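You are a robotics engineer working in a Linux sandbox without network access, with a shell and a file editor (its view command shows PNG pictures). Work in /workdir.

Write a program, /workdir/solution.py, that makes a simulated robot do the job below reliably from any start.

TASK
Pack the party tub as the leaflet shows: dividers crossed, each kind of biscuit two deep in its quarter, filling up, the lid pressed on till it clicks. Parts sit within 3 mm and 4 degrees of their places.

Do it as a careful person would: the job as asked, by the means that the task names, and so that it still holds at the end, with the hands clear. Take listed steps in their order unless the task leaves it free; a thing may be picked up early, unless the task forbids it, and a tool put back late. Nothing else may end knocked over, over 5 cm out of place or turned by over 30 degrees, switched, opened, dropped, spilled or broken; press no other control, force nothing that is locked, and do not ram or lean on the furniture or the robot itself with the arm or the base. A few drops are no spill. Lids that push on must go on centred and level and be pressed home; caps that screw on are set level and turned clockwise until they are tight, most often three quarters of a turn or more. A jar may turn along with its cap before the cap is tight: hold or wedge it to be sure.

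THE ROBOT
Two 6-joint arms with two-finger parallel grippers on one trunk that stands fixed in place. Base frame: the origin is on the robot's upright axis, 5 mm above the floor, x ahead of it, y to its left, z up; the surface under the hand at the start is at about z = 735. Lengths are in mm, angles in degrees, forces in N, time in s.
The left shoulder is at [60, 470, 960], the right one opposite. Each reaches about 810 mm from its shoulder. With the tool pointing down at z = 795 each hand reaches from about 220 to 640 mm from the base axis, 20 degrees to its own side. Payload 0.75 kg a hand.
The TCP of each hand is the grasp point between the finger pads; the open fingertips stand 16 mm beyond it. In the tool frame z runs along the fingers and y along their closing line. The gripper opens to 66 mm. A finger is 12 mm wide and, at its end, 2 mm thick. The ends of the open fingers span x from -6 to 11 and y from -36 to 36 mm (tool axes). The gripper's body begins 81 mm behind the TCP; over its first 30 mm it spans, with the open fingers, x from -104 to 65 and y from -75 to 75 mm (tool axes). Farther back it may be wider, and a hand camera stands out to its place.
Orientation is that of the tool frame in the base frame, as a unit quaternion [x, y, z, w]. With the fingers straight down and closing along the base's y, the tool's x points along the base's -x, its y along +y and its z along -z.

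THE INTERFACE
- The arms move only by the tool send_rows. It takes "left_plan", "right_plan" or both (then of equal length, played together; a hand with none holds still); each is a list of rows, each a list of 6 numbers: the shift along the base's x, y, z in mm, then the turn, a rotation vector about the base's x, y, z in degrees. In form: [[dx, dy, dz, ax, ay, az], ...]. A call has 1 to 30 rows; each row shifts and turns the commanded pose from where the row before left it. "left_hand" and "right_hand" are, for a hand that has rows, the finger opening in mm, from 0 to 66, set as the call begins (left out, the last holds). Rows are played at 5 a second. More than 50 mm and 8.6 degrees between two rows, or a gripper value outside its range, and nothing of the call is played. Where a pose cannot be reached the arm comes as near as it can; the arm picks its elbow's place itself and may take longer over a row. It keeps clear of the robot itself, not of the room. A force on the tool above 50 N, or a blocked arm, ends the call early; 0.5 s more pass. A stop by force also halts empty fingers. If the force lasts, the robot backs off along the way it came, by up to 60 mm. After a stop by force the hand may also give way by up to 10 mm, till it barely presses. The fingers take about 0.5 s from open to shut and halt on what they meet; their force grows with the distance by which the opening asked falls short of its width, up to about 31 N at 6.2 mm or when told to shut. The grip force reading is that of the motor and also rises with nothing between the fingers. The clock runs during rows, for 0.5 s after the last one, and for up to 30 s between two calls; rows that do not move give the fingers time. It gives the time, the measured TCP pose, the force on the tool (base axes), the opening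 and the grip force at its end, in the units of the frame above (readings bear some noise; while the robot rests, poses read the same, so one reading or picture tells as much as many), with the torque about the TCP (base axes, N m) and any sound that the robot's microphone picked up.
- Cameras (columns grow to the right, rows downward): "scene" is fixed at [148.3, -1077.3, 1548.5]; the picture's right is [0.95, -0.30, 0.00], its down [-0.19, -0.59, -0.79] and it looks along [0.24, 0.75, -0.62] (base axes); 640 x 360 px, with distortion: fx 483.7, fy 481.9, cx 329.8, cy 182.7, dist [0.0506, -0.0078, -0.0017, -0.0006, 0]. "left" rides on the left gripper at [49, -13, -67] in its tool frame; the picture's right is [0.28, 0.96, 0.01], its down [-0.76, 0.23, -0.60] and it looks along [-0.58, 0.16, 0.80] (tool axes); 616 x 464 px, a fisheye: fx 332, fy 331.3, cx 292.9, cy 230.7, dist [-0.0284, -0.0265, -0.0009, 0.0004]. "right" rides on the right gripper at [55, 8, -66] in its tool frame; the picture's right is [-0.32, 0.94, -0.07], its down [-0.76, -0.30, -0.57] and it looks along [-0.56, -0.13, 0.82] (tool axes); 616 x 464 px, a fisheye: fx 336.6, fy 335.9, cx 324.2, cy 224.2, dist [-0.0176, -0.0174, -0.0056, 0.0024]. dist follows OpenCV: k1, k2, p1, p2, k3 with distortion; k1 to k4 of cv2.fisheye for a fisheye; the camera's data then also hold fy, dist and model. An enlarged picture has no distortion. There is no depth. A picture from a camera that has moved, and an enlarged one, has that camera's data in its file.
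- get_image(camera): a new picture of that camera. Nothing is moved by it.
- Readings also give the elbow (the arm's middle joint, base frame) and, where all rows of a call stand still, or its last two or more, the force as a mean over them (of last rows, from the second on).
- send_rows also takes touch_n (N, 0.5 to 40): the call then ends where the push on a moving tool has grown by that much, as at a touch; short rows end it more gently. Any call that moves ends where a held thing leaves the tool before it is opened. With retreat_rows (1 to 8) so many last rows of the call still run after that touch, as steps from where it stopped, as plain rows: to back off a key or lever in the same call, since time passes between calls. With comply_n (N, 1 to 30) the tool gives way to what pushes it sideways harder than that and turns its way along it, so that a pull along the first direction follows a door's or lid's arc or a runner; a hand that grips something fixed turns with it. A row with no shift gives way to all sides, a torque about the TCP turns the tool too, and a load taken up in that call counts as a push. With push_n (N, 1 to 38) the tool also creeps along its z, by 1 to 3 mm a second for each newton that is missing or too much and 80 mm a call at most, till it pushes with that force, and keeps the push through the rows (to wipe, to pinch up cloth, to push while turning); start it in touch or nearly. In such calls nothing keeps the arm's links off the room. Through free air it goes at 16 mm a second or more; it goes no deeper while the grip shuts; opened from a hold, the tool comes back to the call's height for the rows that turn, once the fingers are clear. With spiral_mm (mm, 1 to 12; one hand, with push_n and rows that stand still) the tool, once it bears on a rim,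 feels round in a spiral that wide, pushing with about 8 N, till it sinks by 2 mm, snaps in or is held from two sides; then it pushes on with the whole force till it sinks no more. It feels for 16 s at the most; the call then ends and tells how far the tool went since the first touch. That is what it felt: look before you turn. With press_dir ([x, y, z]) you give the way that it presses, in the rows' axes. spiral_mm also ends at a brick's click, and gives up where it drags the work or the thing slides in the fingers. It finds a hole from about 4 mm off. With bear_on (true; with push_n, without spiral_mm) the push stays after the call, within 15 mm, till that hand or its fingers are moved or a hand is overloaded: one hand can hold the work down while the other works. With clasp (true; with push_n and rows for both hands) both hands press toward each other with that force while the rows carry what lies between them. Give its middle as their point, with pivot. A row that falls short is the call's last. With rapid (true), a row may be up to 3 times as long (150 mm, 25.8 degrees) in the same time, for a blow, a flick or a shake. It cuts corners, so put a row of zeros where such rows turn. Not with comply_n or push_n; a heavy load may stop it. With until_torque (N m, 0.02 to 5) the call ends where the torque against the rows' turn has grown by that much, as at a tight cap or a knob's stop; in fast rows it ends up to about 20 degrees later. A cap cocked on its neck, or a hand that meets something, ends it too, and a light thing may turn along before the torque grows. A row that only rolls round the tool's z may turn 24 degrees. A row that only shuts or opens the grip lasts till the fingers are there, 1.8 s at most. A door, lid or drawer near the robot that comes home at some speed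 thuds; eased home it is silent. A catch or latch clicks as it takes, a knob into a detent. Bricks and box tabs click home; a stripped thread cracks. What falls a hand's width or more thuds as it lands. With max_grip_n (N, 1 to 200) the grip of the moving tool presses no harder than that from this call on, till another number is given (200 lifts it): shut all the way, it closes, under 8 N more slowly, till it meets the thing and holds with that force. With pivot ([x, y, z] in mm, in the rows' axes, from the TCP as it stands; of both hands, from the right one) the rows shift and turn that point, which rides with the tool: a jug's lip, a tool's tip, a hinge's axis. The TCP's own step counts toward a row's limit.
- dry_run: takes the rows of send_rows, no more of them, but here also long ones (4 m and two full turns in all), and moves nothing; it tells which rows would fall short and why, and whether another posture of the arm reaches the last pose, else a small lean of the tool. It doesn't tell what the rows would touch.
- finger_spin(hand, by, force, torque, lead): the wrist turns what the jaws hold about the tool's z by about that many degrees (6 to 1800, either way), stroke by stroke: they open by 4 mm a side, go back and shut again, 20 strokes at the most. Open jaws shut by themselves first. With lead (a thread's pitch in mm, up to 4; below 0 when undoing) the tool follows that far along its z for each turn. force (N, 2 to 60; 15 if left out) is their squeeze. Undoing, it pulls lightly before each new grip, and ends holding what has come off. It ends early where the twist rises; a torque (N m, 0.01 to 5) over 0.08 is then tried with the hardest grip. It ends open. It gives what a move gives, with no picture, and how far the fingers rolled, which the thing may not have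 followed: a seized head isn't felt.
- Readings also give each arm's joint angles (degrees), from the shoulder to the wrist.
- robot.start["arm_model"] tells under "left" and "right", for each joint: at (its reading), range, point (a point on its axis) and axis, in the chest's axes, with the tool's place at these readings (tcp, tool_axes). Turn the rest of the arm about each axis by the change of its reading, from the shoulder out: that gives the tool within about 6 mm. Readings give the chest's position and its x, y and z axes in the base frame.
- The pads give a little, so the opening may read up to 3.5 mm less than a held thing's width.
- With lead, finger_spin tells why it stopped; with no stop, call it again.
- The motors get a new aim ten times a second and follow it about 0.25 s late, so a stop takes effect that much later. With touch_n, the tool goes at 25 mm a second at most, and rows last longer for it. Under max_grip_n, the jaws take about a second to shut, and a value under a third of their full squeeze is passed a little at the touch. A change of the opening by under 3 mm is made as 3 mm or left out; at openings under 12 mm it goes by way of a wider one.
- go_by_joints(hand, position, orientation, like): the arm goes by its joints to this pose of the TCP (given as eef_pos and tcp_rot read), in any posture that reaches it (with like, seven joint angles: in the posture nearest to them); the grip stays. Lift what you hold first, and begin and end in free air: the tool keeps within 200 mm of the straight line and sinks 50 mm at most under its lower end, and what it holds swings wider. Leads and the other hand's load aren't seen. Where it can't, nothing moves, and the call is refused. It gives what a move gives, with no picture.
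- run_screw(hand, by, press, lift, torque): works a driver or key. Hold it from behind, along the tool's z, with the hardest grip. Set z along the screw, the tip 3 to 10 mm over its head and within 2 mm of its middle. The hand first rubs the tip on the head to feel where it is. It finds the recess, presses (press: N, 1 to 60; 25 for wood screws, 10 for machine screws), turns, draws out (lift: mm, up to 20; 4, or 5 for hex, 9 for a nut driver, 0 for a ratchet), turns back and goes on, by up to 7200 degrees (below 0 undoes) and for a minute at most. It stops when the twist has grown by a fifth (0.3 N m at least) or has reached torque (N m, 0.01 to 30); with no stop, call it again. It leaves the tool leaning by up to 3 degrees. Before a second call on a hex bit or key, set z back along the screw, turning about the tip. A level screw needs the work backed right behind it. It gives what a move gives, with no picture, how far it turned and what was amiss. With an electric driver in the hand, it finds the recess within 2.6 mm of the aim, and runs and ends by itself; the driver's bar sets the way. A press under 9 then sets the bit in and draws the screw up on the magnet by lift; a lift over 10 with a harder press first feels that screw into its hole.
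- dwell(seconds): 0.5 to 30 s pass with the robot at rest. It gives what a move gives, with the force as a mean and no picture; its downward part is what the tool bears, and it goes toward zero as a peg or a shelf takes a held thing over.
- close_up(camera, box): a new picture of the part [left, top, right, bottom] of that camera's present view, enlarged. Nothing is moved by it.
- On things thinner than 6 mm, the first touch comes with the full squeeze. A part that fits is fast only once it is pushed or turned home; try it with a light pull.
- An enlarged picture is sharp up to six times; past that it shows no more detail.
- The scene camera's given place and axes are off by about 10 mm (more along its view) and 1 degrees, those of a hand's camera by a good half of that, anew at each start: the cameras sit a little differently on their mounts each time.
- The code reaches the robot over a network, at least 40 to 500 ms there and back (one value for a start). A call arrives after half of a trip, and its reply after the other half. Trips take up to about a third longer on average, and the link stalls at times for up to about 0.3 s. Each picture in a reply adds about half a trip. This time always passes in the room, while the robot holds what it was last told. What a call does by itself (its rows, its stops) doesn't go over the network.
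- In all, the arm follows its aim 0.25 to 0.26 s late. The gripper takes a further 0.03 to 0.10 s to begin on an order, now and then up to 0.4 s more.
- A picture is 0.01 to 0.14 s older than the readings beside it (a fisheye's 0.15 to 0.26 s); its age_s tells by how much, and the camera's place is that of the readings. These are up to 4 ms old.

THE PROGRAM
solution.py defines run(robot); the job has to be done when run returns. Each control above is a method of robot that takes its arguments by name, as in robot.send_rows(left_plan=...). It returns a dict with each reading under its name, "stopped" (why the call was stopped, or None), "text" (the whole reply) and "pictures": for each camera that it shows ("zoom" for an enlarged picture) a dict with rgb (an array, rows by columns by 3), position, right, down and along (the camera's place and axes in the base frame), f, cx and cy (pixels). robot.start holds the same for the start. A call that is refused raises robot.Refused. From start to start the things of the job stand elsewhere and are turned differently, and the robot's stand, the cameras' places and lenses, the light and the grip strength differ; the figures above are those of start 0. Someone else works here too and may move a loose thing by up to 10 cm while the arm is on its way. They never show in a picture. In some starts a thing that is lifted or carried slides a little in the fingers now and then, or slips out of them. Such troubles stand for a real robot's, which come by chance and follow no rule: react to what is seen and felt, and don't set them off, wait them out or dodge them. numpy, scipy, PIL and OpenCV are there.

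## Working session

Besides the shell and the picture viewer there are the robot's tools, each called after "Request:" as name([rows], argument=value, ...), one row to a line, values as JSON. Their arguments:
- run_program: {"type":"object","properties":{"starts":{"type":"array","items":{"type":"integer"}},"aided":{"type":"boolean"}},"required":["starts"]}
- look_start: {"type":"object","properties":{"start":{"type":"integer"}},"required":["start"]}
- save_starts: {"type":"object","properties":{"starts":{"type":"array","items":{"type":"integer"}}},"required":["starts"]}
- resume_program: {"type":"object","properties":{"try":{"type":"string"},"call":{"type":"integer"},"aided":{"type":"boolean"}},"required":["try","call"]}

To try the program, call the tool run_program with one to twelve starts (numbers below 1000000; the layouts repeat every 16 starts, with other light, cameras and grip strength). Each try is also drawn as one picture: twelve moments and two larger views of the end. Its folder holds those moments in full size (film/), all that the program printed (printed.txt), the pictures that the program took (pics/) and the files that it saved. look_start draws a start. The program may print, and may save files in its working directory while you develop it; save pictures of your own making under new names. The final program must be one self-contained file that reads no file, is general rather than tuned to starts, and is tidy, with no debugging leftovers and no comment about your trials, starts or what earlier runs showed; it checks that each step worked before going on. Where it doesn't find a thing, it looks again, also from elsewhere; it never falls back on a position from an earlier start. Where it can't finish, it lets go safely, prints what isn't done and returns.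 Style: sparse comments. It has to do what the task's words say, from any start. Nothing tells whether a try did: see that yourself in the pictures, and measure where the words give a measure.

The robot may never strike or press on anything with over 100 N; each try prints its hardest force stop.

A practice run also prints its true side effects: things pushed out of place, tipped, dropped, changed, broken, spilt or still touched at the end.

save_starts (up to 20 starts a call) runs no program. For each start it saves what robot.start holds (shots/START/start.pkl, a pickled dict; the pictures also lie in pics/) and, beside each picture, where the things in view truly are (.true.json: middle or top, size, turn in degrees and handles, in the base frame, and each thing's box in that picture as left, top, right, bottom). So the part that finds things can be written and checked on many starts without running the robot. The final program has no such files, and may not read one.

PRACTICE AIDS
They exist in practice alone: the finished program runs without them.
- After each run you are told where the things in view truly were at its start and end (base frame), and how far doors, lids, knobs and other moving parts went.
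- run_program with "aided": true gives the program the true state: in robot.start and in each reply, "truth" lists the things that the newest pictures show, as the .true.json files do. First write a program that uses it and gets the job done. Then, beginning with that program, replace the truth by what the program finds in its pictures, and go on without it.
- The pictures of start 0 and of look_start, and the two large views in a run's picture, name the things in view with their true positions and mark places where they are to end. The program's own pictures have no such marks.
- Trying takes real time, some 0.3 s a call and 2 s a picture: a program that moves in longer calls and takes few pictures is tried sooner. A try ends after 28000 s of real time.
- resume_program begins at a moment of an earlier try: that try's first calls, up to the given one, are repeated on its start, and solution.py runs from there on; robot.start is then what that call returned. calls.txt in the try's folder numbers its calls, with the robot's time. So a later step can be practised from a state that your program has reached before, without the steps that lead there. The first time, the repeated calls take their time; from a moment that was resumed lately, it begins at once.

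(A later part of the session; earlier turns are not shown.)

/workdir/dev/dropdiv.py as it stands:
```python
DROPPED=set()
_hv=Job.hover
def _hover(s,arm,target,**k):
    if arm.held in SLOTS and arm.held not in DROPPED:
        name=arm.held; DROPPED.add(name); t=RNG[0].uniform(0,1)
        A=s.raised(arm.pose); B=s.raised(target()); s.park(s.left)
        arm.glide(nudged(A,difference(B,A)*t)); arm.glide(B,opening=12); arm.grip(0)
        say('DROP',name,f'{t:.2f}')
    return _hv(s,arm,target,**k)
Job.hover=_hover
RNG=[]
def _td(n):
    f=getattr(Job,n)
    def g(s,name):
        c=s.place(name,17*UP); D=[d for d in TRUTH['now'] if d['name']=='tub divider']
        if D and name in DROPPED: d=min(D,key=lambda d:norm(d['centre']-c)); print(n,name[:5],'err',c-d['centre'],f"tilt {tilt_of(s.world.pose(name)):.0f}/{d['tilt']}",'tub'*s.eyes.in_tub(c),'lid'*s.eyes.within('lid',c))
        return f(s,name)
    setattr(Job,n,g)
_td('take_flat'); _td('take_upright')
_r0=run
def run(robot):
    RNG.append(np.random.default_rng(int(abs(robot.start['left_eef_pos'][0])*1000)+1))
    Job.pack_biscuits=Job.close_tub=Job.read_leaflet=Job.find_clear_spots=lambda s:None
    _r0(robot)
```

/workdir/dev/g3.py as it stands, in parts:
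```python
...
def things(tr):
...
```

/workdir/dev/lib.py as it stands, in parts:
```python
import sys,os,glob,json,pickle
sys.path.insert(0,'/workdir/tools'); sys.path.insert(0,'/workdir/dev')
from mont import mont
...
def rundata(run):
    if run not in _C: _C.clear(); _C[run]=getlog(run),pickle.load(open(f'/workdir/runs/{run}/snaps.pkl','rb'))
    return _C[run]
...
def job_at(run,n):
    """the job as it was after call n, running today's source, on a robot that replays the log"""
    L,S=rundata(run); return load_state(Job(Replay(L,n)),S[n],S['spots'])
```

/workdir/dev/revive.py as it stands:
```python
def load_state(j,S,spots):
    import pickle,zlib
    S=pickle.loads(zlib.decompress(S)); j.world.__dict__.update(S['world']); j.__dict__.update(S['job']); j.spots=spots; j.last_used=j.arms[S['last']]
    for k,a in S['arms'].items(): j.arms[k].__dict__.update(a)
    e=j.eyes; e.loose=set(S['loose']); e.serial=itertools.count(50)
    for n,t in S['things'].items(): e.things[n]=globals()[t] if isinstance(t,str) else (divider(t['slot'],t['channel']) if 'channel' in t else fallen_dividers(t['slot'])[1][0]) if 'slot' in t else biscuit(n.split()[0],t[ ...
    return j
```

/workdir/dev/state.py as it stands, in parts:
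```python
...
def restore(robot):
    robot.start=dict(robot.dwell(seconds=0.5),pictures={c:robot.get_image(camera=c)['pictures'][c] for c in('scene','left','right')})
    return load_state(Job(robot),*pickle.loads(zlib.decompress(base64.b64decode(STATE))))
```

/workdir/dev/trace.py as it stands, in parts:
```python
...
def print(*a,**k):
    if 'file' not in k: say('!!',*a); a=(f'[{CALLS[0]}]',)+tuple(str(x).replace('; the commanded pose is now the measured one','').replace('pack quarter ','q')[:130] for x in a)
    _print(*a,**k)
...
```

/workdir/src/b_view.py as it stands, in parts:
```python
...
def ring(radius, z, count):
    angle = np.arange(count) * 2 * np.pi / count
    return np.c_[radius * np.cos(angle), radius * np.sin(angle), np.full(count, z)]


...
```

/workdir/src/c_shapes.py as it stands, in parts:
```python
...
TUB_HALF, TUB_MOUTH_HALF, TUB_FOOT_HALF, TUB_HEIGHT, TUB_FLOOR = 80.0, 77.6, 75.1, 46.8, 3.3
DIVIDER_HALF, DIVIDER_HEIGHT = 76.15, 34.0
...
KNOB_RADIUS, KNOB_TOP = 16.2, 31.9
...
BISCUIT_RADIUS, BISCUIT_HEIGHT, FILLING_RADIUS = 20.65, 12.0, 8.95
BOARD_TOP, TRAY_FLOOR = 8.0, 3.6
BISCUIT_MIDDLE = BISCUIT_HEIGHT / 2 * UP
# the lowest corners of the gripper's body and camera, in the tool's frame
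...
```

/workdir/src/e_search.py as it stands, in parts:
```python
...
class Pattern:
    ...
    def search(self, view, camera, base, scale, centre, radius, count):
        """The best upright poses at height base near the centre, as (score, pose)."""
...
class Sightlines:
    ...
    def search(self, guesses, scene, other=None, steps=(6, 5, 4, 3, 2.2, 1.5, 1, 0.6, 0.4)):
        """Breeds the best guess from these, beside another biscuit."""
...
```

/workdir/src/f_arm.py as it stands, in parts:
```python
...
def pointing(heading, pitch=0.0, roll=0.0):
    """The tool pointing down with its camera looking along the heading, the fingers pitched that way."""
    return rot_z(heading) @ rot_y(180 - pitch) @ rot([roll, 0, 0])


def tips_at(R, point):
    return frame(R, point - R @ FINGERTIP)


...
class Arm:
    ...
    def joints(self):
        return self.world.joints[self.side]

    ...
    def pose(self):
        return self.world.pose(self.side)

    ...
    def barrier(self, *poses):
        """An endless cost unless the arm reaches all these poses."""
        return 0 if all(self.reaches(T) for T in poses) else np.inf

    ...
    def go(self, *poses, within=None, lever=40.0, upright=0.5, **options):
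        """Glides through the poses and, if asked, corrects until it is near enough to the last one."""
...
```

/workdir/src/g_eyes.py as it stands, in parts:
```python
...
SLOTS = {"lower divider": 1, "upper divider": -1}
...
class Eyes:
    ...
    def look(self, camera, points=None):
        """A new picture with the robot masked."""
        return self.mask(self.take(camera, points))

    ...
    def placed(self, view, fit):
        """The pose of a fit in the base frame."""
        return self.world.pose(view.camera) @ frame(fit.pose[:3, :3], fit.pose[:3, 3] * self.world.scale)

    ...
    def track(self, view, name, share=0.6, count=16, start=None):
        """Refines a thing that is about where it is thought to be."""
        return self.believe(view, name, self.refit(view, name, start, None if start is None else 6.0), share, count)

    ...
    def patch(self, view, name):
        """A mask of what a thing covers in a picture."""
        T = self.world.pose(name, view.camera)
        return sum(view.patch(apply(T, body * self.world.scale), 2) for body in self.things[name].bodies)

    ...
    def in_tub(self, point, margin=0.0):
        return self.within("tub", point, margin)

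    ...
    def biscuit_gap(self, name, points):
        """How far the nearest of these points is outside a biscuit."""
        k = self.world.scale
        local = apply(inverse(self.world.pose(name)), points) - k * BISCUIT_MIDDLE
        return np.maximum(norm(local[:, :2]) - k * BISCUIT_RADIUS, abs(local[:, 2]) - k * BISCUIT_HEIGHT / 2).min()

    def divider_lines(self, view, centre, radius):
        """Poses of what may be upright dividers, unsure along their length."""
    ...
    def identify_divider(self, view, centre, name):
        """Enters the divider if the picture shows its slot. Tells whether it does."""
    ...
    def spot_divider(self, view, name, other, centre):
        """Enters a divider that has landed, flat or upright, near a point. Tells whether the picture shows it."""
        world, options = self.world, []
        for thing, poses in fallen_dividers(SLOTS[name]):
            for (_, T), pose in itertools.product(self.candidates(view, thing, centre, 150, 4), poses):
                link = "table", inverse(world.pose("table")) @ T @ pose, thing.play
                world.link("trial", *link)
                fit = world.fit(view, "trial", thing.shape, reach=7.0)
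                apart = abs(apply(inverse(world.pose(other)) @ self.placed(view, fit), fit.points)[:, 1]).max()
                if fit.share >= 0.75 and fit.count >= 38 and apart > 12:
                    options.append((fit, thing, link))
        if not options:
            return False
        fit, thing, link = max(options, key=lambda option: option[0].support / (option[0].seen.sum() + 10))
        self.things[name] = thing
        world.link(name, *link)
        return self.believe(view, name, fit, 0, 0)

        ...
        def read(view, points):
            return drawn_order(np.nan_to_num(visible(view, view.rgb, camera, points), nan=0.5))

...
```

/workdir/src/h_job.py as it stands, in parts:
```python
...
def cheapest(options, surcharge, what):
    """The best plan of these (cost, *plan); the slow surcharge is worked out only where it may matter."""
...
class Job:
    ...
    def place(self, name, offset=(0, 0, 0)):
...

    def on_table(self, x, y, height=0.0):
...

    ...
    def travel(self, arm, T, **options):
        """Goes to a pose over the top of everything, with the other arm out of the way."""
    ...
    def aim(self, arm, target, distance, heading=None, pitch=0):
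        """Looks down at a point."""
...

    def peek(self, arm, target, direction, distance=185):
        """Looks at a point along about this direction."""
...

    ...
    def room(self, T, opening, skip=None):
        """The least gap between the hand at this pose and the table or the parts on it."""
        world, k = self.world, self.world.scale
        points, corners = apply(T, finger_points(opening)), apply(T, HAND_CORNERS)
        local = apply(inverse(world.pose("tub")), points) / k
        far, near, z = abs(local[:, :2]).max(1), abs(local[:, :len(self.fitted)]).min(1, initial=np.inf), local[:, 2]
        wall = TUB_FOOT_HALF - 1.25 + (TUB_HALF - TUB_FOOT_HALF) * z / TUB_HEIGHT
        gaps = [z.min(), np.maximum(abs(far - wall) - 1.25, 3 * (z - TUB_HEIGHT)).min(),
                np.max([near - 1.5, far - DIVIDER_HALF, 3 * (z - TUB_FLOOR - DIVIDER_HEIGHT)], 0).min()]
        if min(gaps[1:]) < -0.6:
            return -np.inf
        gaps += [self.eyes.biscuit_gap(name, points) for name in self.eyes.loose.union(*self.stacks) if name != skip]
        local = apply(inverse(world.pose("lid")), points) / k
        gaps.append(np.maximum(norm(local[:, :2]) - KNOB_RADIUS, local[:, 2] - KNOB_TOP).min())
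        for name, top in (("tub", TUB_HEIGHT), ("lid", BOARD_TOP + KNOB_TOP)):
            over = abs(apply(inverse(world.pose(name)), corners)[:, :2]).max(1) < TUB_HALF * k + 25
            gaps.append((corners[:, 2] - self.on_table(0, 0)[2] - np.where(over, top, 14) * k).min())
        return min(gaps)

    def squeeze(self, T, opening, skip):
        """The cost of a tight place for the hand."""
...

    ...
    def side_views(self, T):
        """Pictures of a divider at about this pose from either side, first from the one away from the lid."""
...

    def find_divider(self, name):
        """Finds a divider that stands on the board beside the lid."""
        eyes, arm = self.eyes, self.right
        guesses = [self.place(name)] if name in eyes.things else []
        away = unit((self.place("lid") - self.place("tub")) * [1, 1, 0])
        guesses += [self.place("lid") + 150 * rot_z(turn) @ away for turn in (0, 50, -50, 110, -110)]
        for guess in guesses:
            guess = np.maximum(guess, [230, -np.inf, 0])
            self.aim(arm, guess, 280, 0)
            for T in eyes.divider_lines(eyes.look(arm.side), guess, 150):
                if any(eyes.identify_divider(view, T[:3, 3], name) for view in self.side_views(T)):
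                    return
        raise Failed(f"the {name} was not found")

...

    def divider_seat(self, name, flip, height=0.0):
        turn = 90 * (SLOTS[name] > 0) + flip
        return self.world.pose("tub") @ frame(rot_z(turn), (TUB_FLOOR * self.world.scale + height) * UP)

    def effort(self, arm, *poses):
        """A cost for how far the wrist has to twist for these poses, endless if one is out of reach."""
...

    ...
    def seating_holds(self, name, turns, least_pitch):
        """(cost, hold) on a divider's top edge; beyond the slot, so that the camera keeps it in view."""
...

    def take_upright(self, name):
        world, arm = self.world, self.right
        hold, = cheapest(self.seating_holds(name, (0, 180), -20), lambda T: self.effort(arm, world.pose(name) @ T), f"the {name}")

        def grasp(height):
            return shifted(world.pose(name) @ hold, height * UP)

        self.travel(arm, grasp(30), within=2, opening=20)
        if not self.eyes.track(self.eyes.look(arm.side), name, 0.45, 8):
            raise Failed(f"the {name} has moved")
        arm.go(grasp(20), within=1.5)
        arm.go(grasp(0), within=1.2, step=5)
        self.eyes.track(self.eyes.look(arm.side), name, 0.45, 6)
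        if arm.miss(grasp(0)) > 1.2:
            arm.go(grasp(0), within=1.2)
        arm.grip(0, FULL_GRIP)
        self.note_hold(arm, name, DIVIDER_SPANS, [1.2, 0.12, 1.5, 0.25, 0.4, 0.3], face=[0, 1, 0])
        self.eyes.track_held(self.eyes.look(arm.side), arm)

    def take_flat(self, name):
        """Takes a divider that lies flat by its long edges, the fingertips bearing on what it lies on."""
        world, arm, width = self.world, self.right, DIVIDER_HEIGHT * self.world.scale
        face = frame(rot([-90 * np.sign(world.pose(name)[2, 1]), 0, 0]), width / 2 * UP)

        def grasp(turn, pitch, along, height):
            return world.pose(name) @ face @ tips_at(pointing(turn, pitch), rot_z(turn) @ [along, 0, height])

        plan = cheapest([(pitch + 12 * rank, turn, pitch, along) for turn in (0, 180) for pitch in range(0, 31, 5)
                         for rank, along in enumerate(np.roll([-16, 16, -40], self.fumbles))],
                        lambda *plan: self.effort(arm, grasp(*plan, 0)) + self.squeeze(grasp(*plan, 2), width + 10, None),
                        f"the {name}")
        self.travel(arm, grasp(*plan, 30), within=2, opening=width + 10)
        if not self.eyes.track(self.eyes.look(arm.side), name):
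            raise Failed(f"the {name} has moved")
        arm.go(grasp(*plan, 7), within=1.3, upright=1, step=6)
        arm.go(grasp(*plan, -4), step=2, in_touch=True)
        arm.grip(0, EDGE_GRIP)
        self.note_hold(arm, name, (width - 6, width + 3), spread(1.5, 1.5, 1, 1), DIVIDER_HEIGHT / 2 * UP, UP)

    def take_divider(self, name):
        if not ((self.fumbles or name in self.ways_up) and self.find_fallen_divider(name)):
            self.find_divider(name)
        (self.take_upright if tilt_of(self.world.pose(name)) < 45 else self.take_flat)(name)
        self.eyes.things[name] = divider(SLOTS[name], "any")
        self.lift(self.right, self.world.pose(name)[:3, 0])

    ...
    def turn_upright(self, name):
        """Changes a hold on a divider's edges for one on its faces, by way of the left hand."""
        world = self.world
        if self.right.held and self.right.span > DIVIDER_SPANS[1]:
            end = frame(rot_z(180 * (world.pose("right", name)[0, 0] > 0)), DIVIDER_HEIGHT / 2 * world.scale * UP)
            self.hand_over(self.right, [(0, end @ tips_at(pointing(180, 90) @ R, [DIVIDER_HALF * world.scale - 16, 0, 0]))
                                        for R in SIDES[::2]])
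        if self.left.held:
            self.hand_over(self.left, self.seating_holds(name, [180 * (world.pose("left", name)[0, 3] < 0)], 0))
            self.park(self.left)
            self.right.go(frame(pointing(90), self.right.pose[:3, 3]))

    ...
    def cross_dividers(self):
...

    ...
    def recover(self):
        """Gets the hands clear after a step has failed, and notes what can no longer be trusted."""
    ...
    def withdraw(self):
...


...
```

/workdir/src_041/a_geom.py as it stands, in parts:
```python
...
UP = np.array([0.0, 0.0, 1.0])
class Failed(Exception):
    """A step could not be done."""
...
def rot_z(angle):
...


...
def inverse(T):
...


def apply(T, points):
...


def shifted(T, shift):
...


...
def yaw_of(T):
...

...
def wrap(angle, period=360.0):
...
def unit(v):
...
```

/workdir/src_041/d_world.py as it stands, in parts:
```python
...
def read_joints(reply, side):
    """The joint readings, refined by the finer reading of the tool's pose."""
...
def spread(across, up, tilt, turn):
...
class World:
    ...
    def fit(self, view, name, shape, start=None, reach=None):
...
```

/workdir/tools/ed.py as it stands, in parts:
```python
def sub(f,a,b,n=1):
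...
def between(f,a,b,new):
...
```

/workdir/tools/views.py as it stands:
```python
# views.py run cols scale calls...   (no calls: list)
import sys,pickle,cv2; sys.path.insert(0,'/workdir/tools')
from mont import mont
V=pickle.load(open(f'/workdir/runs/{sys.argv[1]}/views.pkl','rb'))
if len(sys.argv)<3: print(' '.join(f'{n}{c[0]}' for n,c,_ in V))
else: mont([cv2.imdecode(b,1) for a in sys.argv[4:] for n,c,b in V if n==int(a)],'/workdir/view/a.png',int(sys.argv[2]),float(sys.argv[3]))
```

View /workdir/view/a.png

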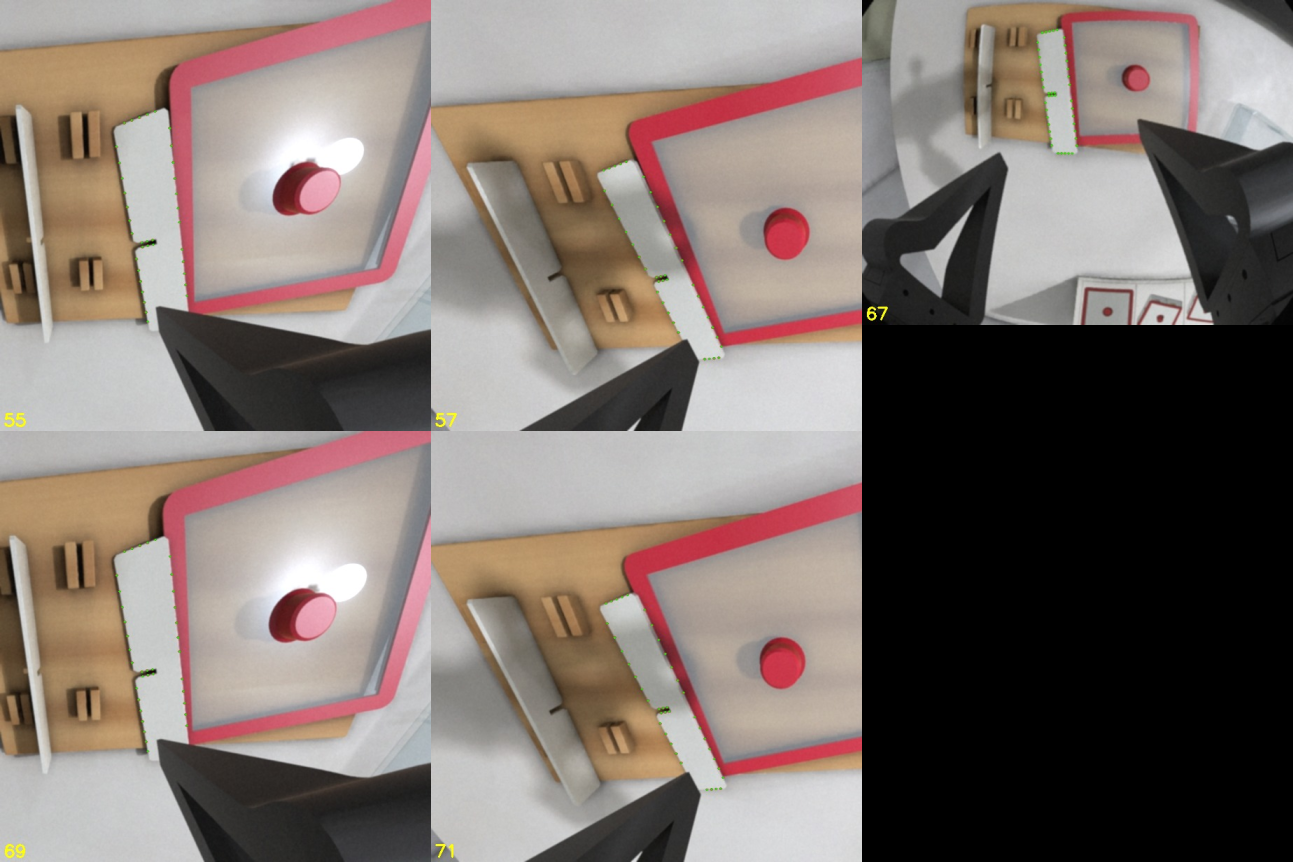

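```bash
cd /workdir && cat > /tmp/e3.py <<'EOF'
import sys; sys.path.insert(0,'/workdir/tools')
from ed import *
H='/workdir/src/h_job.py'; G='/workdir/src/g_eyes.py'
between(H,'    def find_divider(self, name):','    def divider_seat(','''    def beyond_lid(self, turn=0):
        away = unit((self.place("lid") - self.place("tub")) * [1, 1, 0])
        return self.place("lid") + 150 * rot_z(turn) @ away

    def find_divider(self, name):
        """Looks for a divider that stands on the board beside the lid. Tells whether it is there."""
        eyes, arm = self.eyes, self.right
        guesses = [self.place(name)] if name in eyes.things else []
        for guess in guesses + [self.beyond_lid(turn) for turn in (0, 50, -50, 110, -110)]:
            guess = np.maximum(guess, [230, -np.inf, 0])
            self.aim(arm, guess, 280, 0)
            for T in eyes.divider_lines(eyes.look(arm.side), guess, 150):
                if any(eyes.identify_divider(view, T[:3, 3], name) for view in self.side_views(T)):
                    return True
        return False

    def find_fallen_divider(self, name):
        """Looks for a divider, however it lies, between the board and the tub. Tells whether it is there."""
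        eyes, arm, (other,) = self.eyes, self.right, set(SLOTS) - {name}
        if other not in self.fitted and not self.find_divider(other):
            eyes.things.pop(other, None)
        stops = np.linspace(self.beyond_lid(), self.place("tub"), 4)
        for slant, (x, y, _) in itertools.product([-UP, *ring(0.5, -1, 3)], stops[[1, 2, 3, 0]]):
            stop = self.on_table(max(x, 260), y, 15)
            self.peek(arm, stop, unit(slant), 270)
            if eyes.spot_divider(eyes.look(arm.side), name, other, stop) and all(
                    eyes.track(view, name, 0.76, 22) for view in self.side_views(self.world.pose(name))):
                return True
        return False

''')
between(H,'''        if not ((self.fumbles or name in self.ways_up)''','''        (self.take_upright if''','''        searches = [self.find_divider, self.find_fallen_divider]
        if not any(search(name) for search in (reversed(searches) if name in self.ways_up else searches)):
            raise Failed(f"the {name} was not found")
''')
between(H,'        def grasp(turn, pitch, along, height):','''        if not self.eyes.track(self.eyes.look(arm.side), name):
            raise Failed(f"the {name} has moved")
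        arm.go(grasp(*plan, 7)''','''        def grasp(turn, pitch, roll, along, height):
            tips = rot_z(turn) @ [along, 0, height - width / 2 * np.tan(np.radians(abs(roll)))]
            return world.pose(name) @ face @ tips_at(pointing(turn, pitch, roll), tips)

        def surcharge(*plan):
            return self.effort(arm, grasp(*plan, 0)) + self.squeeze(grasp(*plan, 2), width + 7, name)

        plan = cheapest([(pitch + 2 * abs(roll) + 12 * rank, turn, pitch, roll, along)
                         for turn, pitch, roll in itertools.product((0, 180), range(0, 31, 5), range(-24, 25, 6))
                         for rank, along in enumerate(np.roll([-16, 16, -40, -60], -self.fumbles))], surcharge, f"the {name}")
        self.travel(arm, grasp(*plan, 35), within=2, opening=width + 7)
''')
sub(H,'''        hold, = cheapest(self.seating_holds(name, (0, 180), -20), lambda T: self.effort(arm, world.pose(name) @ T), f"the {name}")
''','''        hold, = cheapest(self.seating_holds(name, (0, 180), -20),
                         lambda T: self.effort(arm, world.pose(name) @ T) + self.squeeze(world.pose(name) @ T, 3, name), f"the {name}")
''')
between(H,'''        local = apply(inverse(world.pose("tub")), points) / k
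        far, near''','''        for name, top in (("tub", TUB_HEIGHT), ("lid", BOARD''','''
        def seen_from(name):
            local = apply(inverse(world.pose(name)), points) / k
            return *abs(local[:, :2].T), local[:, 2]

        gaps = [np.max([x - DIVIDER_HALF, y - 1.5, 3 * (z - DIVIDER_HEIGHT), -z], 0).min()
                for x, y, z in map(seen_from, SLOTS.keys() & self.eyes.things.keys() - {skip})]
        x, y, z = seen_from("tub")
        wall = TUB_FOOT_HALF - 1.25 + (TUB_HALF - TUB_FOOT_HALF) * z / TUB_HEIGHT
        gaps.append(np.maximum(abs(np.maximum(x, y) - wall) - 1.25, 3 * (z - TUB_HEIGHT)).min())
        if min(gaps) < -0.6:
            return -np.inf
        gaps += [z.min()] + [self.eyes.biscuit_gap(name, points) for name in self.eyes.loose.union(*self.stacks) - {skip}]
        x, y, z = seen_from("lid")
        gaps.append(np.maximum(np.hypot(x, y) - KNOB_RADIUS, z - KNOB_TOP).min())
''')
sub(G,'''        world, options = self.world, []
        for thing, poses in fallen''','''        world, options = self.world, []
        if other in self.things:
            self.track(view, other)
            view.hidden += ndimage.grey_dilation(self.patch(view, other), 7)
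        for thing, poses in fallen''')
sub(G,'''                apart = abs(apply(inverse(world.pose(other)) @ self.placed(view, fit), fit.points)[:, 1]).max()
                if fit.share >= 0.75 and fit.count >= 38 and apart > 12:''','''                on_wall = all(self.in_tub(point, 8) and not self.in_tub(point, -18)
                              for point in apply(self.placed(view, fit), [[-40, 0, 17], [40, 0, 17]]))
                if fit.share >= 0.75 and fit.count >= 36 and not on_wall:''')
EOF
python3 /tmp/e3.py; tools/build.sh dev/dropdiv.py dev/trace.py
```

```text
2618 solution.py
```

Request:
run_program(starts=[108,110,112,113,114,115], aided=true)

```text
start 108: the program ran to its end; ended at 331 s after 178 calls; force stops 3, the hardest at 63 N; side effects: tub divider was dropped, not set down; picture: runs/046_start108/film.png
truly, at the start (base frame, mm): party tub middle [360.0, -156.0, 758.0], turned -89.0 degrees; tub divider middle [311.0, -524.0, 760.0], turned 169.0 degrees; tub divider middle [300.0, -581.0, 760.0], turned 169.0 degrees; chocolate biscuit middle [341.0, 194.0, 744.0], turned 145.0 degrees; chocolate biscuit middle [344.0, 134.0, 744.0], turned 177.0 degrees; pandan biscuit middle [404.0, 207.0, 744.0], turned -132.0 degrees; pandan biscuit middle [422.0, 56.0, 744.0], turned 56.0 degrees; strawberry biscuit middle [338.0, 75.0, 744.0], turned -72.0 degrees; strawberry biscuit middle [330.0, 9.0, 744.0], turned -158.0 degrees; butter biscuit middle [412.0, 120.0, 744.0], turned 60.0 degrees; butter biscuit middle [418.0, -15.0, 744.0], turned -55.0 degrees; tub lid middle [336.0, -399.0, 759.0], turned 87.0 degrees; biscuit tray middle [376.0, 99.0, 738.0], turned -93.0 degrees; lower bearing block middle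 [504.0, 265.0, 743.0], turned -71.0 degrees; lower bearing block middle [473.0, 314.0, 743.0], turned -60.0 degrees; middle bearing block middle [568.0, 205.0, 754.0], turned -100.0 degrees
truly, at the end (base frame, mm): party tub middle [359.0, -153.0, 758.0], turned -89.0 degrees; tub divider middle [359.0, -154.0, 756.0], turned -89.0 degrees; tub divider middle [343.0, -264.0, 735.0], turned 177.0 degrees; chocolate biscuit middle [341.0, 194.0, 744.0], turned 145.0 degrees; chocolate biscuit middle [344.0, 134.0, 744.0], turned 177.0 degrees; pandan biscuit middle [404.0, 207.0, 744.0], turned -132.0 degrees; pandan biscuit middle [422.0, 56.0, 744.0], turned 56.0 degrees; strawberry biscuit middle [338.0, 75.0, 744.0], turned -72.0 degrees; strawberry biscuit middle [330.0, 9.0, 744.0], turned -158.0 degrees; butter biscuit middle [412.0, 120.0, 744.0], turned 60.0 degrees; butter biscuit middle [418.0, -15.0, 744.0], turned -55.0 degrees; tub lid middle [335.0, -401.0, 759.0], turned 87.0 degrees; lid board middle [324.0, -454.0, 744.0], turned -101.0 degrees; lower bearing block middle [473.0, 314.0, 743.0], turned -60.0 degrees; lower bearing block middle [504.0, 265.0, 743.0], turned -71.0 degrees; upper bearing block middle [629.0, 364.0, 753.0], turned -54.0 degrees
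[36] cross the dividers: the lower divider has left the fingers
[50] take_upright lower err [-2.0  0.2 -1.7] tilt 0/0  lid
[111] cross the dividers: the upper divider has left the fingers
[117] take_flat upper err [-1.2 -1.3 -0.9] tilt 91/90  
[122] cross the dividers: the right arm did not get to its place
[129] take_flat upper err [-1.6  0.8  0.0] tilt 90/90  
[133] cross the dividers: the right arm did not get to its place
[140] take_flat upper err [-1.8  1.1  0.2] tilt 90/90  
[144] cross the dividers: the right arm was stopped: stopped in row 7 (right hand): the force on the tool passed its limit at 52 N (the 
[151] take_flat upper err [-1.6  1.0  0.2] tilt 90/90  
[155] cross the dividers: the right arm did not get to its place
[162] take_flat upper err [-1.8  1.1  0.4] tilt 90/90  
[165] cross the dividers: the right arm was stopped: stopped in row 7 (right hand): the force on the tool passed its limit at 56 N (the 
[172] take_flat upper err [-1.4  0.7  0.6] tilt 90/90  
[176] cross the dividers: the right arm was stopped: stopped in row 6 (right hand): the force on the tool passed its limit at 63 N (the 
[178] Not done: cross the dividers; pack the biscuits; press the lid on

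start 110: the program ran to its end; ended at 327 s after 181 calls; force stops 0; side effects: none; picture: runs/046_start110/film.png
truly, at the start (base frame, mm): party tub middle [329.0, -77.0, 754.0], turned -90.0 degrees; tub divider middle [349.0, -409.0, 756.0], turned -174.0 degrees; tub divider middle [355.0, -462.0, 756.0], turned -156.0 degrees; chocolate biscuit middle [364.0, 186.0, 741.0], turned -153.0 degrees; chocolate biscuit middle [385.0, 128.0, 741.0], turned 51.0 degrees; pandan biscuit middle [370.0, 242.0, 741.0], turned 24.0 degrees; pandan biscuit middle [315.0, 108.0, 741.0], turned 38.0 degrees; strawberry biscuit middle [289.0, 312.0, 741.0], turned 10.0 degrees; strawberry biscuit middle [301.0, 175.0, 741.0], turned 46.0 degrees; butter biscuit middle [288.0, 235.0, 741.0], turned 57.0 degrees; butter biscuit middle [357.0, 305.0, 741.0], turned -122.0 degrees; tub lid middle [411.0, -289.0, 755.0], turned -74.0 degrees; lower bearing block middle [447.0, 326.0, 741.0], turned -91.0 degrees; biscuit tray middle [325.0, 214.0, 737.0], turned -82.0 degrees; middle bearing block middle [523.0, 330.0, 754.0], turned -83.0 degrees; middle bearing block middle [507.0, 401.0, 754.0], turned -78.0 degrees
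truly, at the end (base frame, mm): party tub middle [329.0, -80.0, 754.0], turned -90.0 degrees; tub divider middle [329.0, -80.0, 752.0], turned -90.0 degrees; tub divider middle [329.0, -80.0, 752.0], turned -180.0 degrees; chocolate biscuit middle [364.0, 186.0, 741.0], turned -153.0 degrees; chocolate biscuit middle [385.0, 128.0, 741.0], turned 51.0 degrees; pandan biscuit middle [370.0, 242.0, 741.0], turned 24.0 degrees; pandan biscuit middle [315.0, 108.0, 741.0], turned 38.0 degrees; strawberry biscuit middle [289.0, 312.0, 741.0], turned 10.0 degrees; strawberry biscuit middle [301.0, 175.0, 741.0], turned 46.0 degrees; butter biscuit middle [288.0, 235.0, 741.0], turned 57.0 degrees; butter biscuit middle [357.0, 305.0, 741.0], turned -122.0 degrees; tub lid middle [412.0, -290.0, 755.0], turned -74.0 degrees; lower bearing block middle [459.0, 443.0, 741.0], turned -27.0 degrees; lid board middle [343.0, -342.0, 741.0], turned -84.0 degrees; middle bearing block middle [507.0, 401.0, 754.0], turned -78.0 degrees; lower bearing block middle [447.0, 326.0, 741.0], turned -91.0 degrees
[43] cross the dividers: the lower divider has left the fingers
[70] take_upright lower err [ 0.5 -0.3  1.8] tilt 0/0  
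[128] cross the dividers: the upper divider has left the fingers
[145] take_upright upper err [-1.1  0.6  3.0] tilt 1/180  lid

start 112: the program ran to its end; ended at 316 s after 179 calls; force stops 0; side effects: none; picture: runs/046_start112/film.png
truly, at the start (base frame, mm): party tub middle [383.0, -60.0, 757.0], turned -98.0 degrees; tub divider middle [327.0, -404.0, 759.0], turned -174.0 degrees; tub divider middle [347.0, -437.0, 759.0], turned -175.0 degrees; pandan biscuit middle [371.0, 67.0, 744.0], turned 18.0 degrees; pandan biscuit middle [302.0, 269.0, 744.0], turned -10.0 degrees; chocolate biscuit middle [391.0, 127.0, 744.0], turned 37.0 degrees; chocolate biscuit middle [325.0, 204.0, 744.0], turned -118.0 degrees; strawberry biscuit middle [306.0, 137.0, 744.0], turned 66.0 degrees; strawberry biscuit middle [378.0, 229.0, 744.0], turned 40.0 degrees; butter biscuit middle [385.0, 294.0, 744.0], turned 77.0 degrees; butter biscuit middle [313.0, 84.0, 744.0], turned -99.0 degrees; tub lid middle [306.0, -270.0, 758.0], turned -165.0 degrees; middle bearing block middle [486.0, 349.0, 754.0], turned -96.0 degrees; upper bearing block middle [543.0, 326.0, 752.0], turned -40.0 degrees; lower bearing block middle [441.0, 391.0, 743.0], turned -52.0 degrees; lower bearing block middle [355.0, 378.0, 743.0], turned -107.0 degrees
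truly, at the end (base frame, mm): 
[37] cross the dividers: the lower divider has left the fingers
[48] take_upright lower err [-4.4 -8.0 -1.2] tilt 0/0  lid
[102] cross the dividers: the upper divider has left the fingers
[143] take_upright upper err [ 1.5 -9.2 -1.2] tilt 7/173 tub

start 113: the program ran to its end; ended at 387 s after 177 calls; force stops 0; side effects: none; picture: runs/046_start113/film.png
truly, at the start (base frame, mm): party tub middle [401.0, -345.0, 760.0], turned -95.0 degrees; tub divider middle [297.0, -692.0, 761.0], turned 157.0 degrees; tub divider middle [296.0, -741.0, 761.0], turned 157.0 degrees; pandan biscuit middle [369.0, 54.0, 745.0], turned -62.0 degrees; pandan biscuit middle [418.0, -16.0, 745.0], turned 78.0 degrees; chocolate biscuit middle [352.0, -188.0, 745.0], turned -126.0 degrees; chocolate biscuit middle [436.0, -118.0, 745.0], turned 88.0 degrees; strawberry biscuit middle [368.0, -119.0, 745.0], turned 99.0 degrees; strawberry biscuit middle [437.0, 56.0, 745.0], turned 148.0 degrees; butter biscuit middle [348.0, -25.0, 745.0], turned -80.0 degrees; butter biscuit middle [437.0, -181.0, 745.0], turned 164.0 degrees; tub lid middle [319.0, -558.0, 760.0], turned 2.0 degrees; biscuit tray middle [394.0, -69.0, 740.0], turned -90.0 degrees; lower bearing block middle [542.0, 63.0, 745.0], turned -49.0 degrees; lower bearing block middle [561.0, 150.0, 745.0], turned -45.0 degrees; lid board middle [326.0, -624.0, 746.0], turned -113.0 degrees
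truly, at the end (base frame, mm): party tub middle [399.0, -345.0, 760.0], turned -95.0 degrees; tub divider middle [399.0, -345.0, 757.0], turned -95.0 degrees; tub divider middle [400.0, -346.0, 757.0], turned 175.0 degrees; pandan biscuit middle [369.0, 54.0, 745.0], turned -62.0 degrees; pandan biscuit middle [418.0, -16.0, 745.0], turned 78.0 degrees; chocolate biscuit middle [352.0, -188.0, 745.0], turned -126.0 degrees; chocolate biscuit middle [436.0, -118.0, 745.0], turned 88.0 degrees; strawberry biscuit middle [368.0, -119.0, 745.0], turned 99.0 degrees; strawberry biscuit middle [437.0, 56.0, 745.0], turned 148.0 degrees; butter biscuit middle [348.0, -25.0, 745.0], turned -80.0 degrees; butter biscuit middle [437.0, -181.0, 745.0], turned 164.0 degrees; tub lid middle [319.0, -560.0, 760.0], turned 2.0 degrees; lid board middle [326.0, -625.0, 746.0], turned -113.0 degrees; handwheel roller middle [694.0, 496.0, 772.0], turned -107.0 degrees
[37] cross the dividers: the lower divider has left the fingers
[53] take_flat lower err [-4.2 -0.8 -0.6] tilt 87/90  
[121] cross the dividers: the upper divider has left the fingers
[127] take_flat upper err [-4.9 -0.2 -1.9] tilt 89/90  lid

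start 114: the program ran to its end; ended at 236 s after 144 calls; force stops 0; side effects: none; picture: runs/046_start114/film.png
truly, at the start (base frame, mm): party tub middle [314.0, -282.0, 756.0], turned -96.0 degrees; tub divider middle [251.0, -602.0, 758.0], turned 170.0 degrees; tub divider middle [228.0, -672.0, 758.0], turned 171.0 degrees; pandan biscuit middle [259.0, 87.0, 743.0], turned -112.0 degrees; pandan biscuit middle [286.0, 142.0, 743.0], turned -69.0 degrees; chocolate biscuit middle [300.0, 1.0, 743.0], turned -131.0 degrees; chocolate biscuit middle [261.0, -45.0, 743.0], turned -129.0 degrees; strawberry biscuit middle [242.0, 31.0, 743.0], turned 127.0 degrees; strawberry biscuit middle [313.0, 56.0, 743.0], turned -144.0 degrees; butter biscuit middle [353.0, 145.0, 743.0], turned 74.0 degrees; butter biscuit middle [199.0, -48.0, 743.0], turned 100.0 degrees; tub lid middle [252.0, -474.0, 757.0], turned -107.0 degrees; lower bearing block middle [417.0, 98.0, 742.0], turned -45.0 degrees; biscuit tray middle [271.0, 53.0, 738.0], turned -112.0 degrees; middle bearing block middle [501.0, 119.0, 755.0], turned -96.0 degrees; lower bearing block middle [434.0, 239.0, 742.0], turned -59.0 degrees
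truly, at the end (base frame, mm): party tub middle [314.0, -282.0, 756.0], turned -96.0 degrees; tub divider middle [314.0, -282.0, 754.0], turned -96.0 degrees; tub divider middle [315.0, -282.0, 754.0], turned 174.0 degrees; pandan biscuit middle [259.0, 87.0, 743.0], turned -112.0 degrees; pandan biscuit middle [286.0, 142.0, 743.0], turned -69.0 degrees; chocolate biscuit middle [300.0, 1.0, 743.0], turned -131.0 degrees; chocolate biscuit middle [261.0, -45.0, 743.0], turned -129.0 degrees; strawberry biscuit middle [242.0, 31.0, 743.0], turned 127.0 degrees; strawberry biscuit middle [313.0, 56.0, 743.0], turned -144.0 degrees; butter biscuit middle [353.0, 145.0, 743.0], turned 74.0 degrees; butter biscuit middle [199.0, -48.0, 743.0], turned 100.0 degrees; tub lid middle [252.0, -473.0, 757.0], turned -107.0 degrees; lid board middle [247.0, -548.0, 743.0], turned -99.0 degrees; handwheel roller middle [504.0, 661.0, 771.0], turned -44.0 degrees; lower bearing block middle [434.0, 239.0, 742.0], turned -59.0 degrees; middle bearing block middle [509.0, 216.0, 755.0], turned -79.0 degrees
[37] cross the dividers: the lower divider has left the fingers
[48] take_upright lower err [-5.7 -3.8 -4.3] tilt 0/0  
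[101] cross the dividers: the upper divider has left the fingers
[108] take_upright upper err [-4.7 -3.2 -3.3] tilt 0/180  lid

start 115: the program ran to its end; ended at 341 s after 165 calls; force stops 0; side effects: none; picture: runs/046_start115/film.png
truly, at the start (base frame, mm): party tub middle [486.0, -114.0, 769.0], turned -84.0 degrees; tub divider middle [628.0, -431.0, 771.0], turned -163.0 degrees; tub divider middle [663.0, -467.0, 771.0], turned -136.0 degrees; chocolate biscuit middle [433.0, 33.0, 757.0], turned 94.0 degrees; chocolate biscuit middle [332.0, 154.0, 757.0], turned -49.0 degrees; pandan biscuit middle [431.0, 150.0, 757.0], turned 166.0 degrees; pandan biscuit middle [410.0, 84.0, 757.0], turned -93.0 degrees; strawberry biscuit middle [399.0, 249.0, 757.0], turned -66.0 degrees; strawberry biscuit middle [347.0, 101.0, 757.0], turned -86.0 degrees; butter biscuit middle [334.0, 217.0, 757.0], turned 6.0 degrees; butter biscuit middle [341.0, 6.0, 757.0], turned -169.0 degrees; tub lid middle [576.0, -302.0, 770.0], turned -21.0 degrees; biscuit tray middle [382.0, 133.0, 752.0], turned -84.0 degrees; lower bearing block middle [508.0, 288.0, 757.0], turned -56.0 degrees; lower bearing block middle [461.0, 365.0, 757.0], turned -35.0 degrees; middle bearing block middle [620.0, 282.0, 769.0], turned -16.0 degrees
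truly, at the end (base frame, mm): party tub middle [490.0, -112.0, 769.0], turned -84.0 degrees; tub divider middle [490.0, -112.0, 767.0], turned -84.0 degrees; tub divider middle [491.0, -112.0, 767.0], turned -174.0 degrees; chocolate biscuit middle [433.0, 33.0, 757.0], turned 94.0 degrees; chocolate biscuit middle [332.0, 154.0, 757.0], turned -49.0 degrees; pandan biscuit middle [431.0, 150.0, 757.0], turned 166.0 degrees; pandan biscuit middle [410.0, 84.0, 757.0], turned -93.0 degrees; strawberry biscuit middle [399.0, 249.0, 757.0], turned -66.0 degrees; strawberry biscuit middle [347.0, 101.0, 757.0], turned -86.0 degrees; butter biscuit middle [334.0, 217.0, 757.0], turned 6.0 degrees; butter biscuit middle [341.0, 6.0, 757.0], turned -169.0 degrees; tub lid middle [577.0, -302.0, 770.0], turned -21.0 degrees; lower bearing block middle [461.0, 365.0, 757.0], turned -35.0 degrees; middle bearing block middle [528.0, 437.0, 769.0], turned -78.0 degrees; lower bearing block middle [508.0, 288.0, 757.0], turned -56.0 degrees; handwheel roller middle [397.0, 759.0, 785.0], turned -66.0 degrees
[35] cross the dividers: the lower divider has left the fingers
[51] take_flat lower err [ 5.8 -0.8 -1.8] tilt 90/90 tub 
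[121] cross the dividers: the upper divider has left the fingers
[129] take_upright upper err [ 2.8 -2.6 -2.4] tilt 1/179  lid
```

```bash
cd /workdir && cat > /tmp/t.py <<'EOF'
exec(open('/workdir/dev/lib.py').read())
np.set_printoptions(precision=0)
run='046_start108'; L,S=rundata(run)
for n0,ns in ((119,range(118,123)),(142,range(141,145)),(164,range(163,166)),(174,range(173,177))):
  j=job_at(run,max(k for k in S if k!='spots' and k<=n0)); w=j.world
  for n in ns:
    if L[n][0]!='send_rows': continue
    r=L[n][2]; w.joints['right']=read_joints(r,'right'); T=w.pose('right'); B=inverse(w.pose('tub'))
    print(n,'tips',apply(B,j.right.tips),'z',(B@T)[:3,2]*100,'F',np.array(r.get('right_mean force',r['right_force'])),'room %.1f'%j.room(T,r['right_opening'],'upper divider'),'knuckle',apply(B@T,[0,55*np.sign((B@T)[1,1]),-31]),len(L[n][1]['right_plan']))
print(w.scale,w.pose('lid','tub')[:3,3],w.pose('upper divider','tub')[:3,3])
print(L[176][2]['stopped'])
EOF
python3 /tmp/t.py; python3 tools/views.py 046_start108 3 0.7 117 119 142
```

```text
118 tips [  -3. -113.   25.] z [  2.  29. -96.] F [ 3.  2.  6.] room 3.5 knuckle [  2. -74.  86.] 9
119 tips [  -2. -113.   27.] z [  2.  29. -96.] F [-3. -0. -9.] room 4.6 knuckle [  4. -75.  88.] 3
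120 tips [   1. -112.   28.] z [  3.  29. -96.] F [-6. -4. -2.] room 3.7 knuckle [  6. -74.  89.] 3
122 tips [   1. -111.    6.] z [  3.  30. -95.] F [-10. -11.  27.] room -7.9 knuckle [  7. -73.  67.] 7
141 tips [ -36. -111.   24.] z [  1.  40. -92.] F [ 3.  1.  4.] room 3.3 knuckle [-31. -80.  89.] 9
142 tips [ -31. -109.   26.] z [  3.  40. -92.] F [-2. -0. -8.] room 3.1 knuckle [-26. -78.  91.] 3
144 tips [ -30. -108.    9.] z [  4.  41. -91.] F [-16. -17.  40.] room -12.6 knuckle [-25. -78.  74.] 7
163 tips [ -34. -108.   27.] z [  2.  39. -92.] F [ 3.  0.  5.] room 2.4 knuckle [-28. -77.  92.] 9
165 tips [ -33. -108.    9.] z [  3.  41. -91.] F [-20. -18.  42.] room -12.6 knuckle [-27. -77.  74.] 7
173 tips [ -37. -111.   26.] z [  2.  39. -92.] F [ 3.  1.  5.] room 4.6 knuckle [-31. -79.  91.] 9
174 tips [ -34. -108.   27.] z [  2.  40. -92.] F [-8. -4.  5.] room 2.0 knuckle [-28. -76.  92.] 3
176 tips [ -30. -108.    9.] z [  2.  41. -91.] F [-0. -4.  7.] room -12.8 knuckle [-24. -78.  74.] 7
1.0467038678702714 [ -25. -245.    8.] [ -17. -127.    1.]
stopped in row 6 (right hand): the force on the tool passed its limit at 63 N (the readings are from after the stop); the commanded pose is now the measured one
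```

View /workdir/view/a.png

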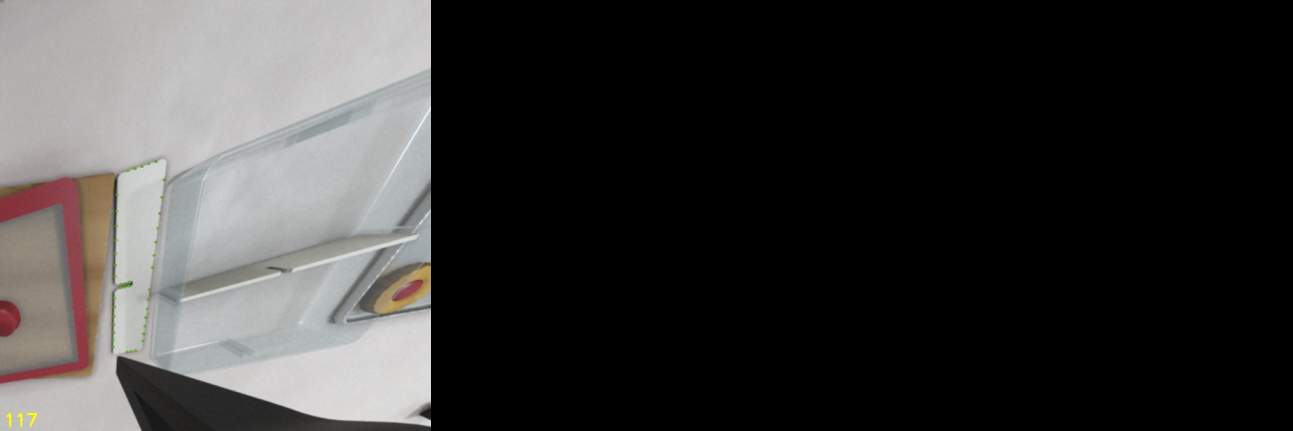

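```bash
cd /workdir && cat > /tmp/e4.py <<'EOF'
import sys; sys.path.insert(0,'/workdir/tools')
from ed import *
H='/workdir/src/h_job.py'
sub(H,'''        if min(gaps) < -0.6:
            return -np.inf''','''        if min(gaps) < -0.6 or z.min() < -1.5:
            return -np.inf''')
sub(H,'''self.squeeze(grasp(*plan, 2), width + 7, name)
''','''max(self.squeeze(grasp(*plan, z), width + 7, name) for z in (2, 15, 28))
''')
sub(H,'[-16, 16, -40, -60]','[-16, 16, -40, -64]')
EOF
python3 /tmp/e4.py; cat > dev/x.py <<'EOF'
def run(robot):
    job=restore(robot)
    for i in range(4):
        try:
            job.recover(); job.cross_dividers(); break
        except (Failed,robot.Refused) as p: print(p)
    job.withdraw()
EOF
python3 tools/resume.py 046_start108 111; tools/build.sh dev/state.py dev/x.py dev/trace.py
```

```text
[[], [], [], []] {'strawberry biscuit 5', 'pandan biscuit 3', 'butter biscuit 2', 'strawberry biscuit 6', 'chocolate biscuit 7', 'pandan biscuit 4', 'chocolate biscuit 8', 'butter biscuit 1'} [None, None]
2616 solution.py
```

Request:
resume_program(try="046_start108", call=111, aided=true)

```text
start 108: the program ran to its end; ended at 250 s after 29 calls; force stops 0; side effects: none; picture: runs/047_start108/film.png
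truly, at the start (base frame, mm): party tub middle [360.0, -156.0, 758.0], turned -89.0 degrees; tub divider middle [311.0, -524.0, 760.0], turned 169.0 degrees; tub divider middle [300.0, -581.0, 760.0], turned 169.0 degrees; chocolate biscuit middle [341.0, 194.0, 744.0], turned 145.0 degrees; chocolate biscuit middle [344.0, 134.0, 744.0], turned 177.0 degrees; pandan biscuit middle [404.0, 207.0, 744.0], turned -132.0 degrees; pandan biscuit middle [422.0, 56.0, 744.0], turned 56.0 degrees; strawberry biscuit middle [338.0, 75.0, 744.0], turned -72.0 degrees; strawberry biscuit middle [330.0, 9.0, 744.0], turned -158.0 degrees; butter biscuit middle [412.0, 120.0, 744.0], turned 60.0 degrees; butter biscuit middle [418.0, -15.0, 744.0], turned -55.0 degrees; tub lid middle [336.0, -399.0, 759.0], turned 87.0 degrees; biscuit tray middle [376.0, 99.0, 738.0], turned -93.0 degrees; lower bearing block middle [504.0, 265.0, 743.0], turned -71.0 degrees; lower bearing block middle [473.0, 314.0, 743.0], turned -60.0 degrees; middle bearing block middle [568.0, 205.0, 754.0], turned -100.0 degrees
truly, at the end (base frame, mm): party tub middle [359.0, -157.0, 758.0], turned -89.0 degrees; tub divider middle [359.0, -157.0, 756.0], turned -89.0 degrees; tub divider middle [343.0, -264.0, 735.0], turned 177.0 degrees; chocolate biscuit middle [341.0, 194.0, 744.0], turned 145.0 degrees; chocolate biscuit middle [344.0, 134.0, 744.0], turned 177.0 degrees; pandan biscuit middle [404.0, 207.0, 744.0], turned -132.0 degrees; pandan biscuit middle [422.0, 56.0, 744.0], turned 56.0 degrees; strawberry biscuit middle [338.0, 75.0, 744.0], turned -72.0 degrees; strawberry biscuit middle [330.0, 9.0, 744.0], turned -158.0 degrees; butter biscuit middle [412.0, 120.0, 744.0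], turned 60.0 degrees; butter biscuit middle [418.0, -15.0, 744.0], turned -55.0 degrees; tub lid middle [336.0, -400.0, 759.0], turned 87.0 degrees; lid board middle [325.0, -453.0, 744.0], turned -101.0 degrees; lower bearing block middle [473.0, 314.0, 743.0], turned -60.0 degrees; lower bearing block middle [504.0, 265.0, 743.0], turned -71.0 degrees; upper bearing block middle [629.0, 364.0, 753.0], turned -54.0 degrees
[10] the upper divider is out of reach
[16] the upper divider is out of reach
[22] the upper divider is out of reach
[28] the upper divider is out of reach
```

```bash
cd /workdir && cat > /tmp/e5.py <<'EOF'
import sys; sys.path.insert(0,'/workdir/tools')
from ed import *
H='/workdir/src/h_job.py'
between(H,'''        plan = cheapest([(pitch + 2 * abs(roll) + 12 * rank''','''        self.travel(arm, grasp(*plan, 35)''','''        options = [(pitch + 2 * abs(roll) + 12 * rank, turn, pitch, roll, along)
                   for turn, pitch, roll in itertools.product((0, 180), range(0, 31, 5), range(-24, 25, 6))
                   for rank, along in enumerate(np.roll([-16, 16, -40, -60], -self.fumbles))]
        try:
            plan = cheapest(options, surcharge, f"the {name}")
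        except Failed:
            self.draw_clear(name)
            raise
''')
sub(H,'''    def take_flat(self, name):''','''    def draw_clear(self, name):
        """Slides a flat divider under the shut fingertips: to the tub's middle if it is inside, else along the wall."""
        arm, middle = self.right, self.place(name, DIVIDER_MIDDLE)
        heading = wrap(yaw_of(self.world.pose(name)), 180)
        ahead = rot_z(heading)[:, 0]
        shift = (self.place("tub") - middle) * [1, 1, 0] if self.eyes.in_tub(middle) else 70 * ahead
        T, = cheapest([(pitch + abs(roll), tips_at(pointing(heading, pitch, roll), middle + 10 * ahead))
                       for pitch in range(0, 31, 10) for roll in range(-20, 21, 10)],
                      lambda T: sum(arm.barrier(end) + self.squeeze(end, 0, name) for end in (T, shifted(T, shift))), f"the {name}")
        self.travel(arm, shifted(T, 10 * UP), within=1.5, opening=0)
        arm.go(shifted(T, -3 * UP), shifted(T, shift - 3 * UP), step=3, in_touch=True)

    def take_flat(self, name):''')
sub(H,'''np.sign(world.pose(name)[2, 1]), 0, 0]), width / 2 * UP)''','''np.sign(world.pose(name)[2, 1]), 0, 0]), DIVIDER_MIDDLE * world.scale)''')
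sub(H,'spread(1.5, 1.5, 1, 1), DIVIDER_HEIGHT / 2 * UP, UP)','spread(1.5, 1.5, 1, 1), DIVIDER_MIDDLE, UP)')
sub(H,'DIVIDER_HEIGHT / 2 * world.scale * UP)','DIVIDER_MIDDLE * world.scale)')
sub('/workdir/src/c_shapes.py','BISCUIT_MIDDLE = BISCUIT_HEIGHT / 2 * UP','BISCUIT_MIDDLE, DIVIDER_MIDDLE = BISCUIT_HEIGHT / 2 * UP, DIVIDER_HEIGHT / 2 * UP')
EOF
python3 /tmp/e5.py; tools/build.sh dev/state.py dev/x.py dev/trace.py
```

```text
2633 solution.py
```

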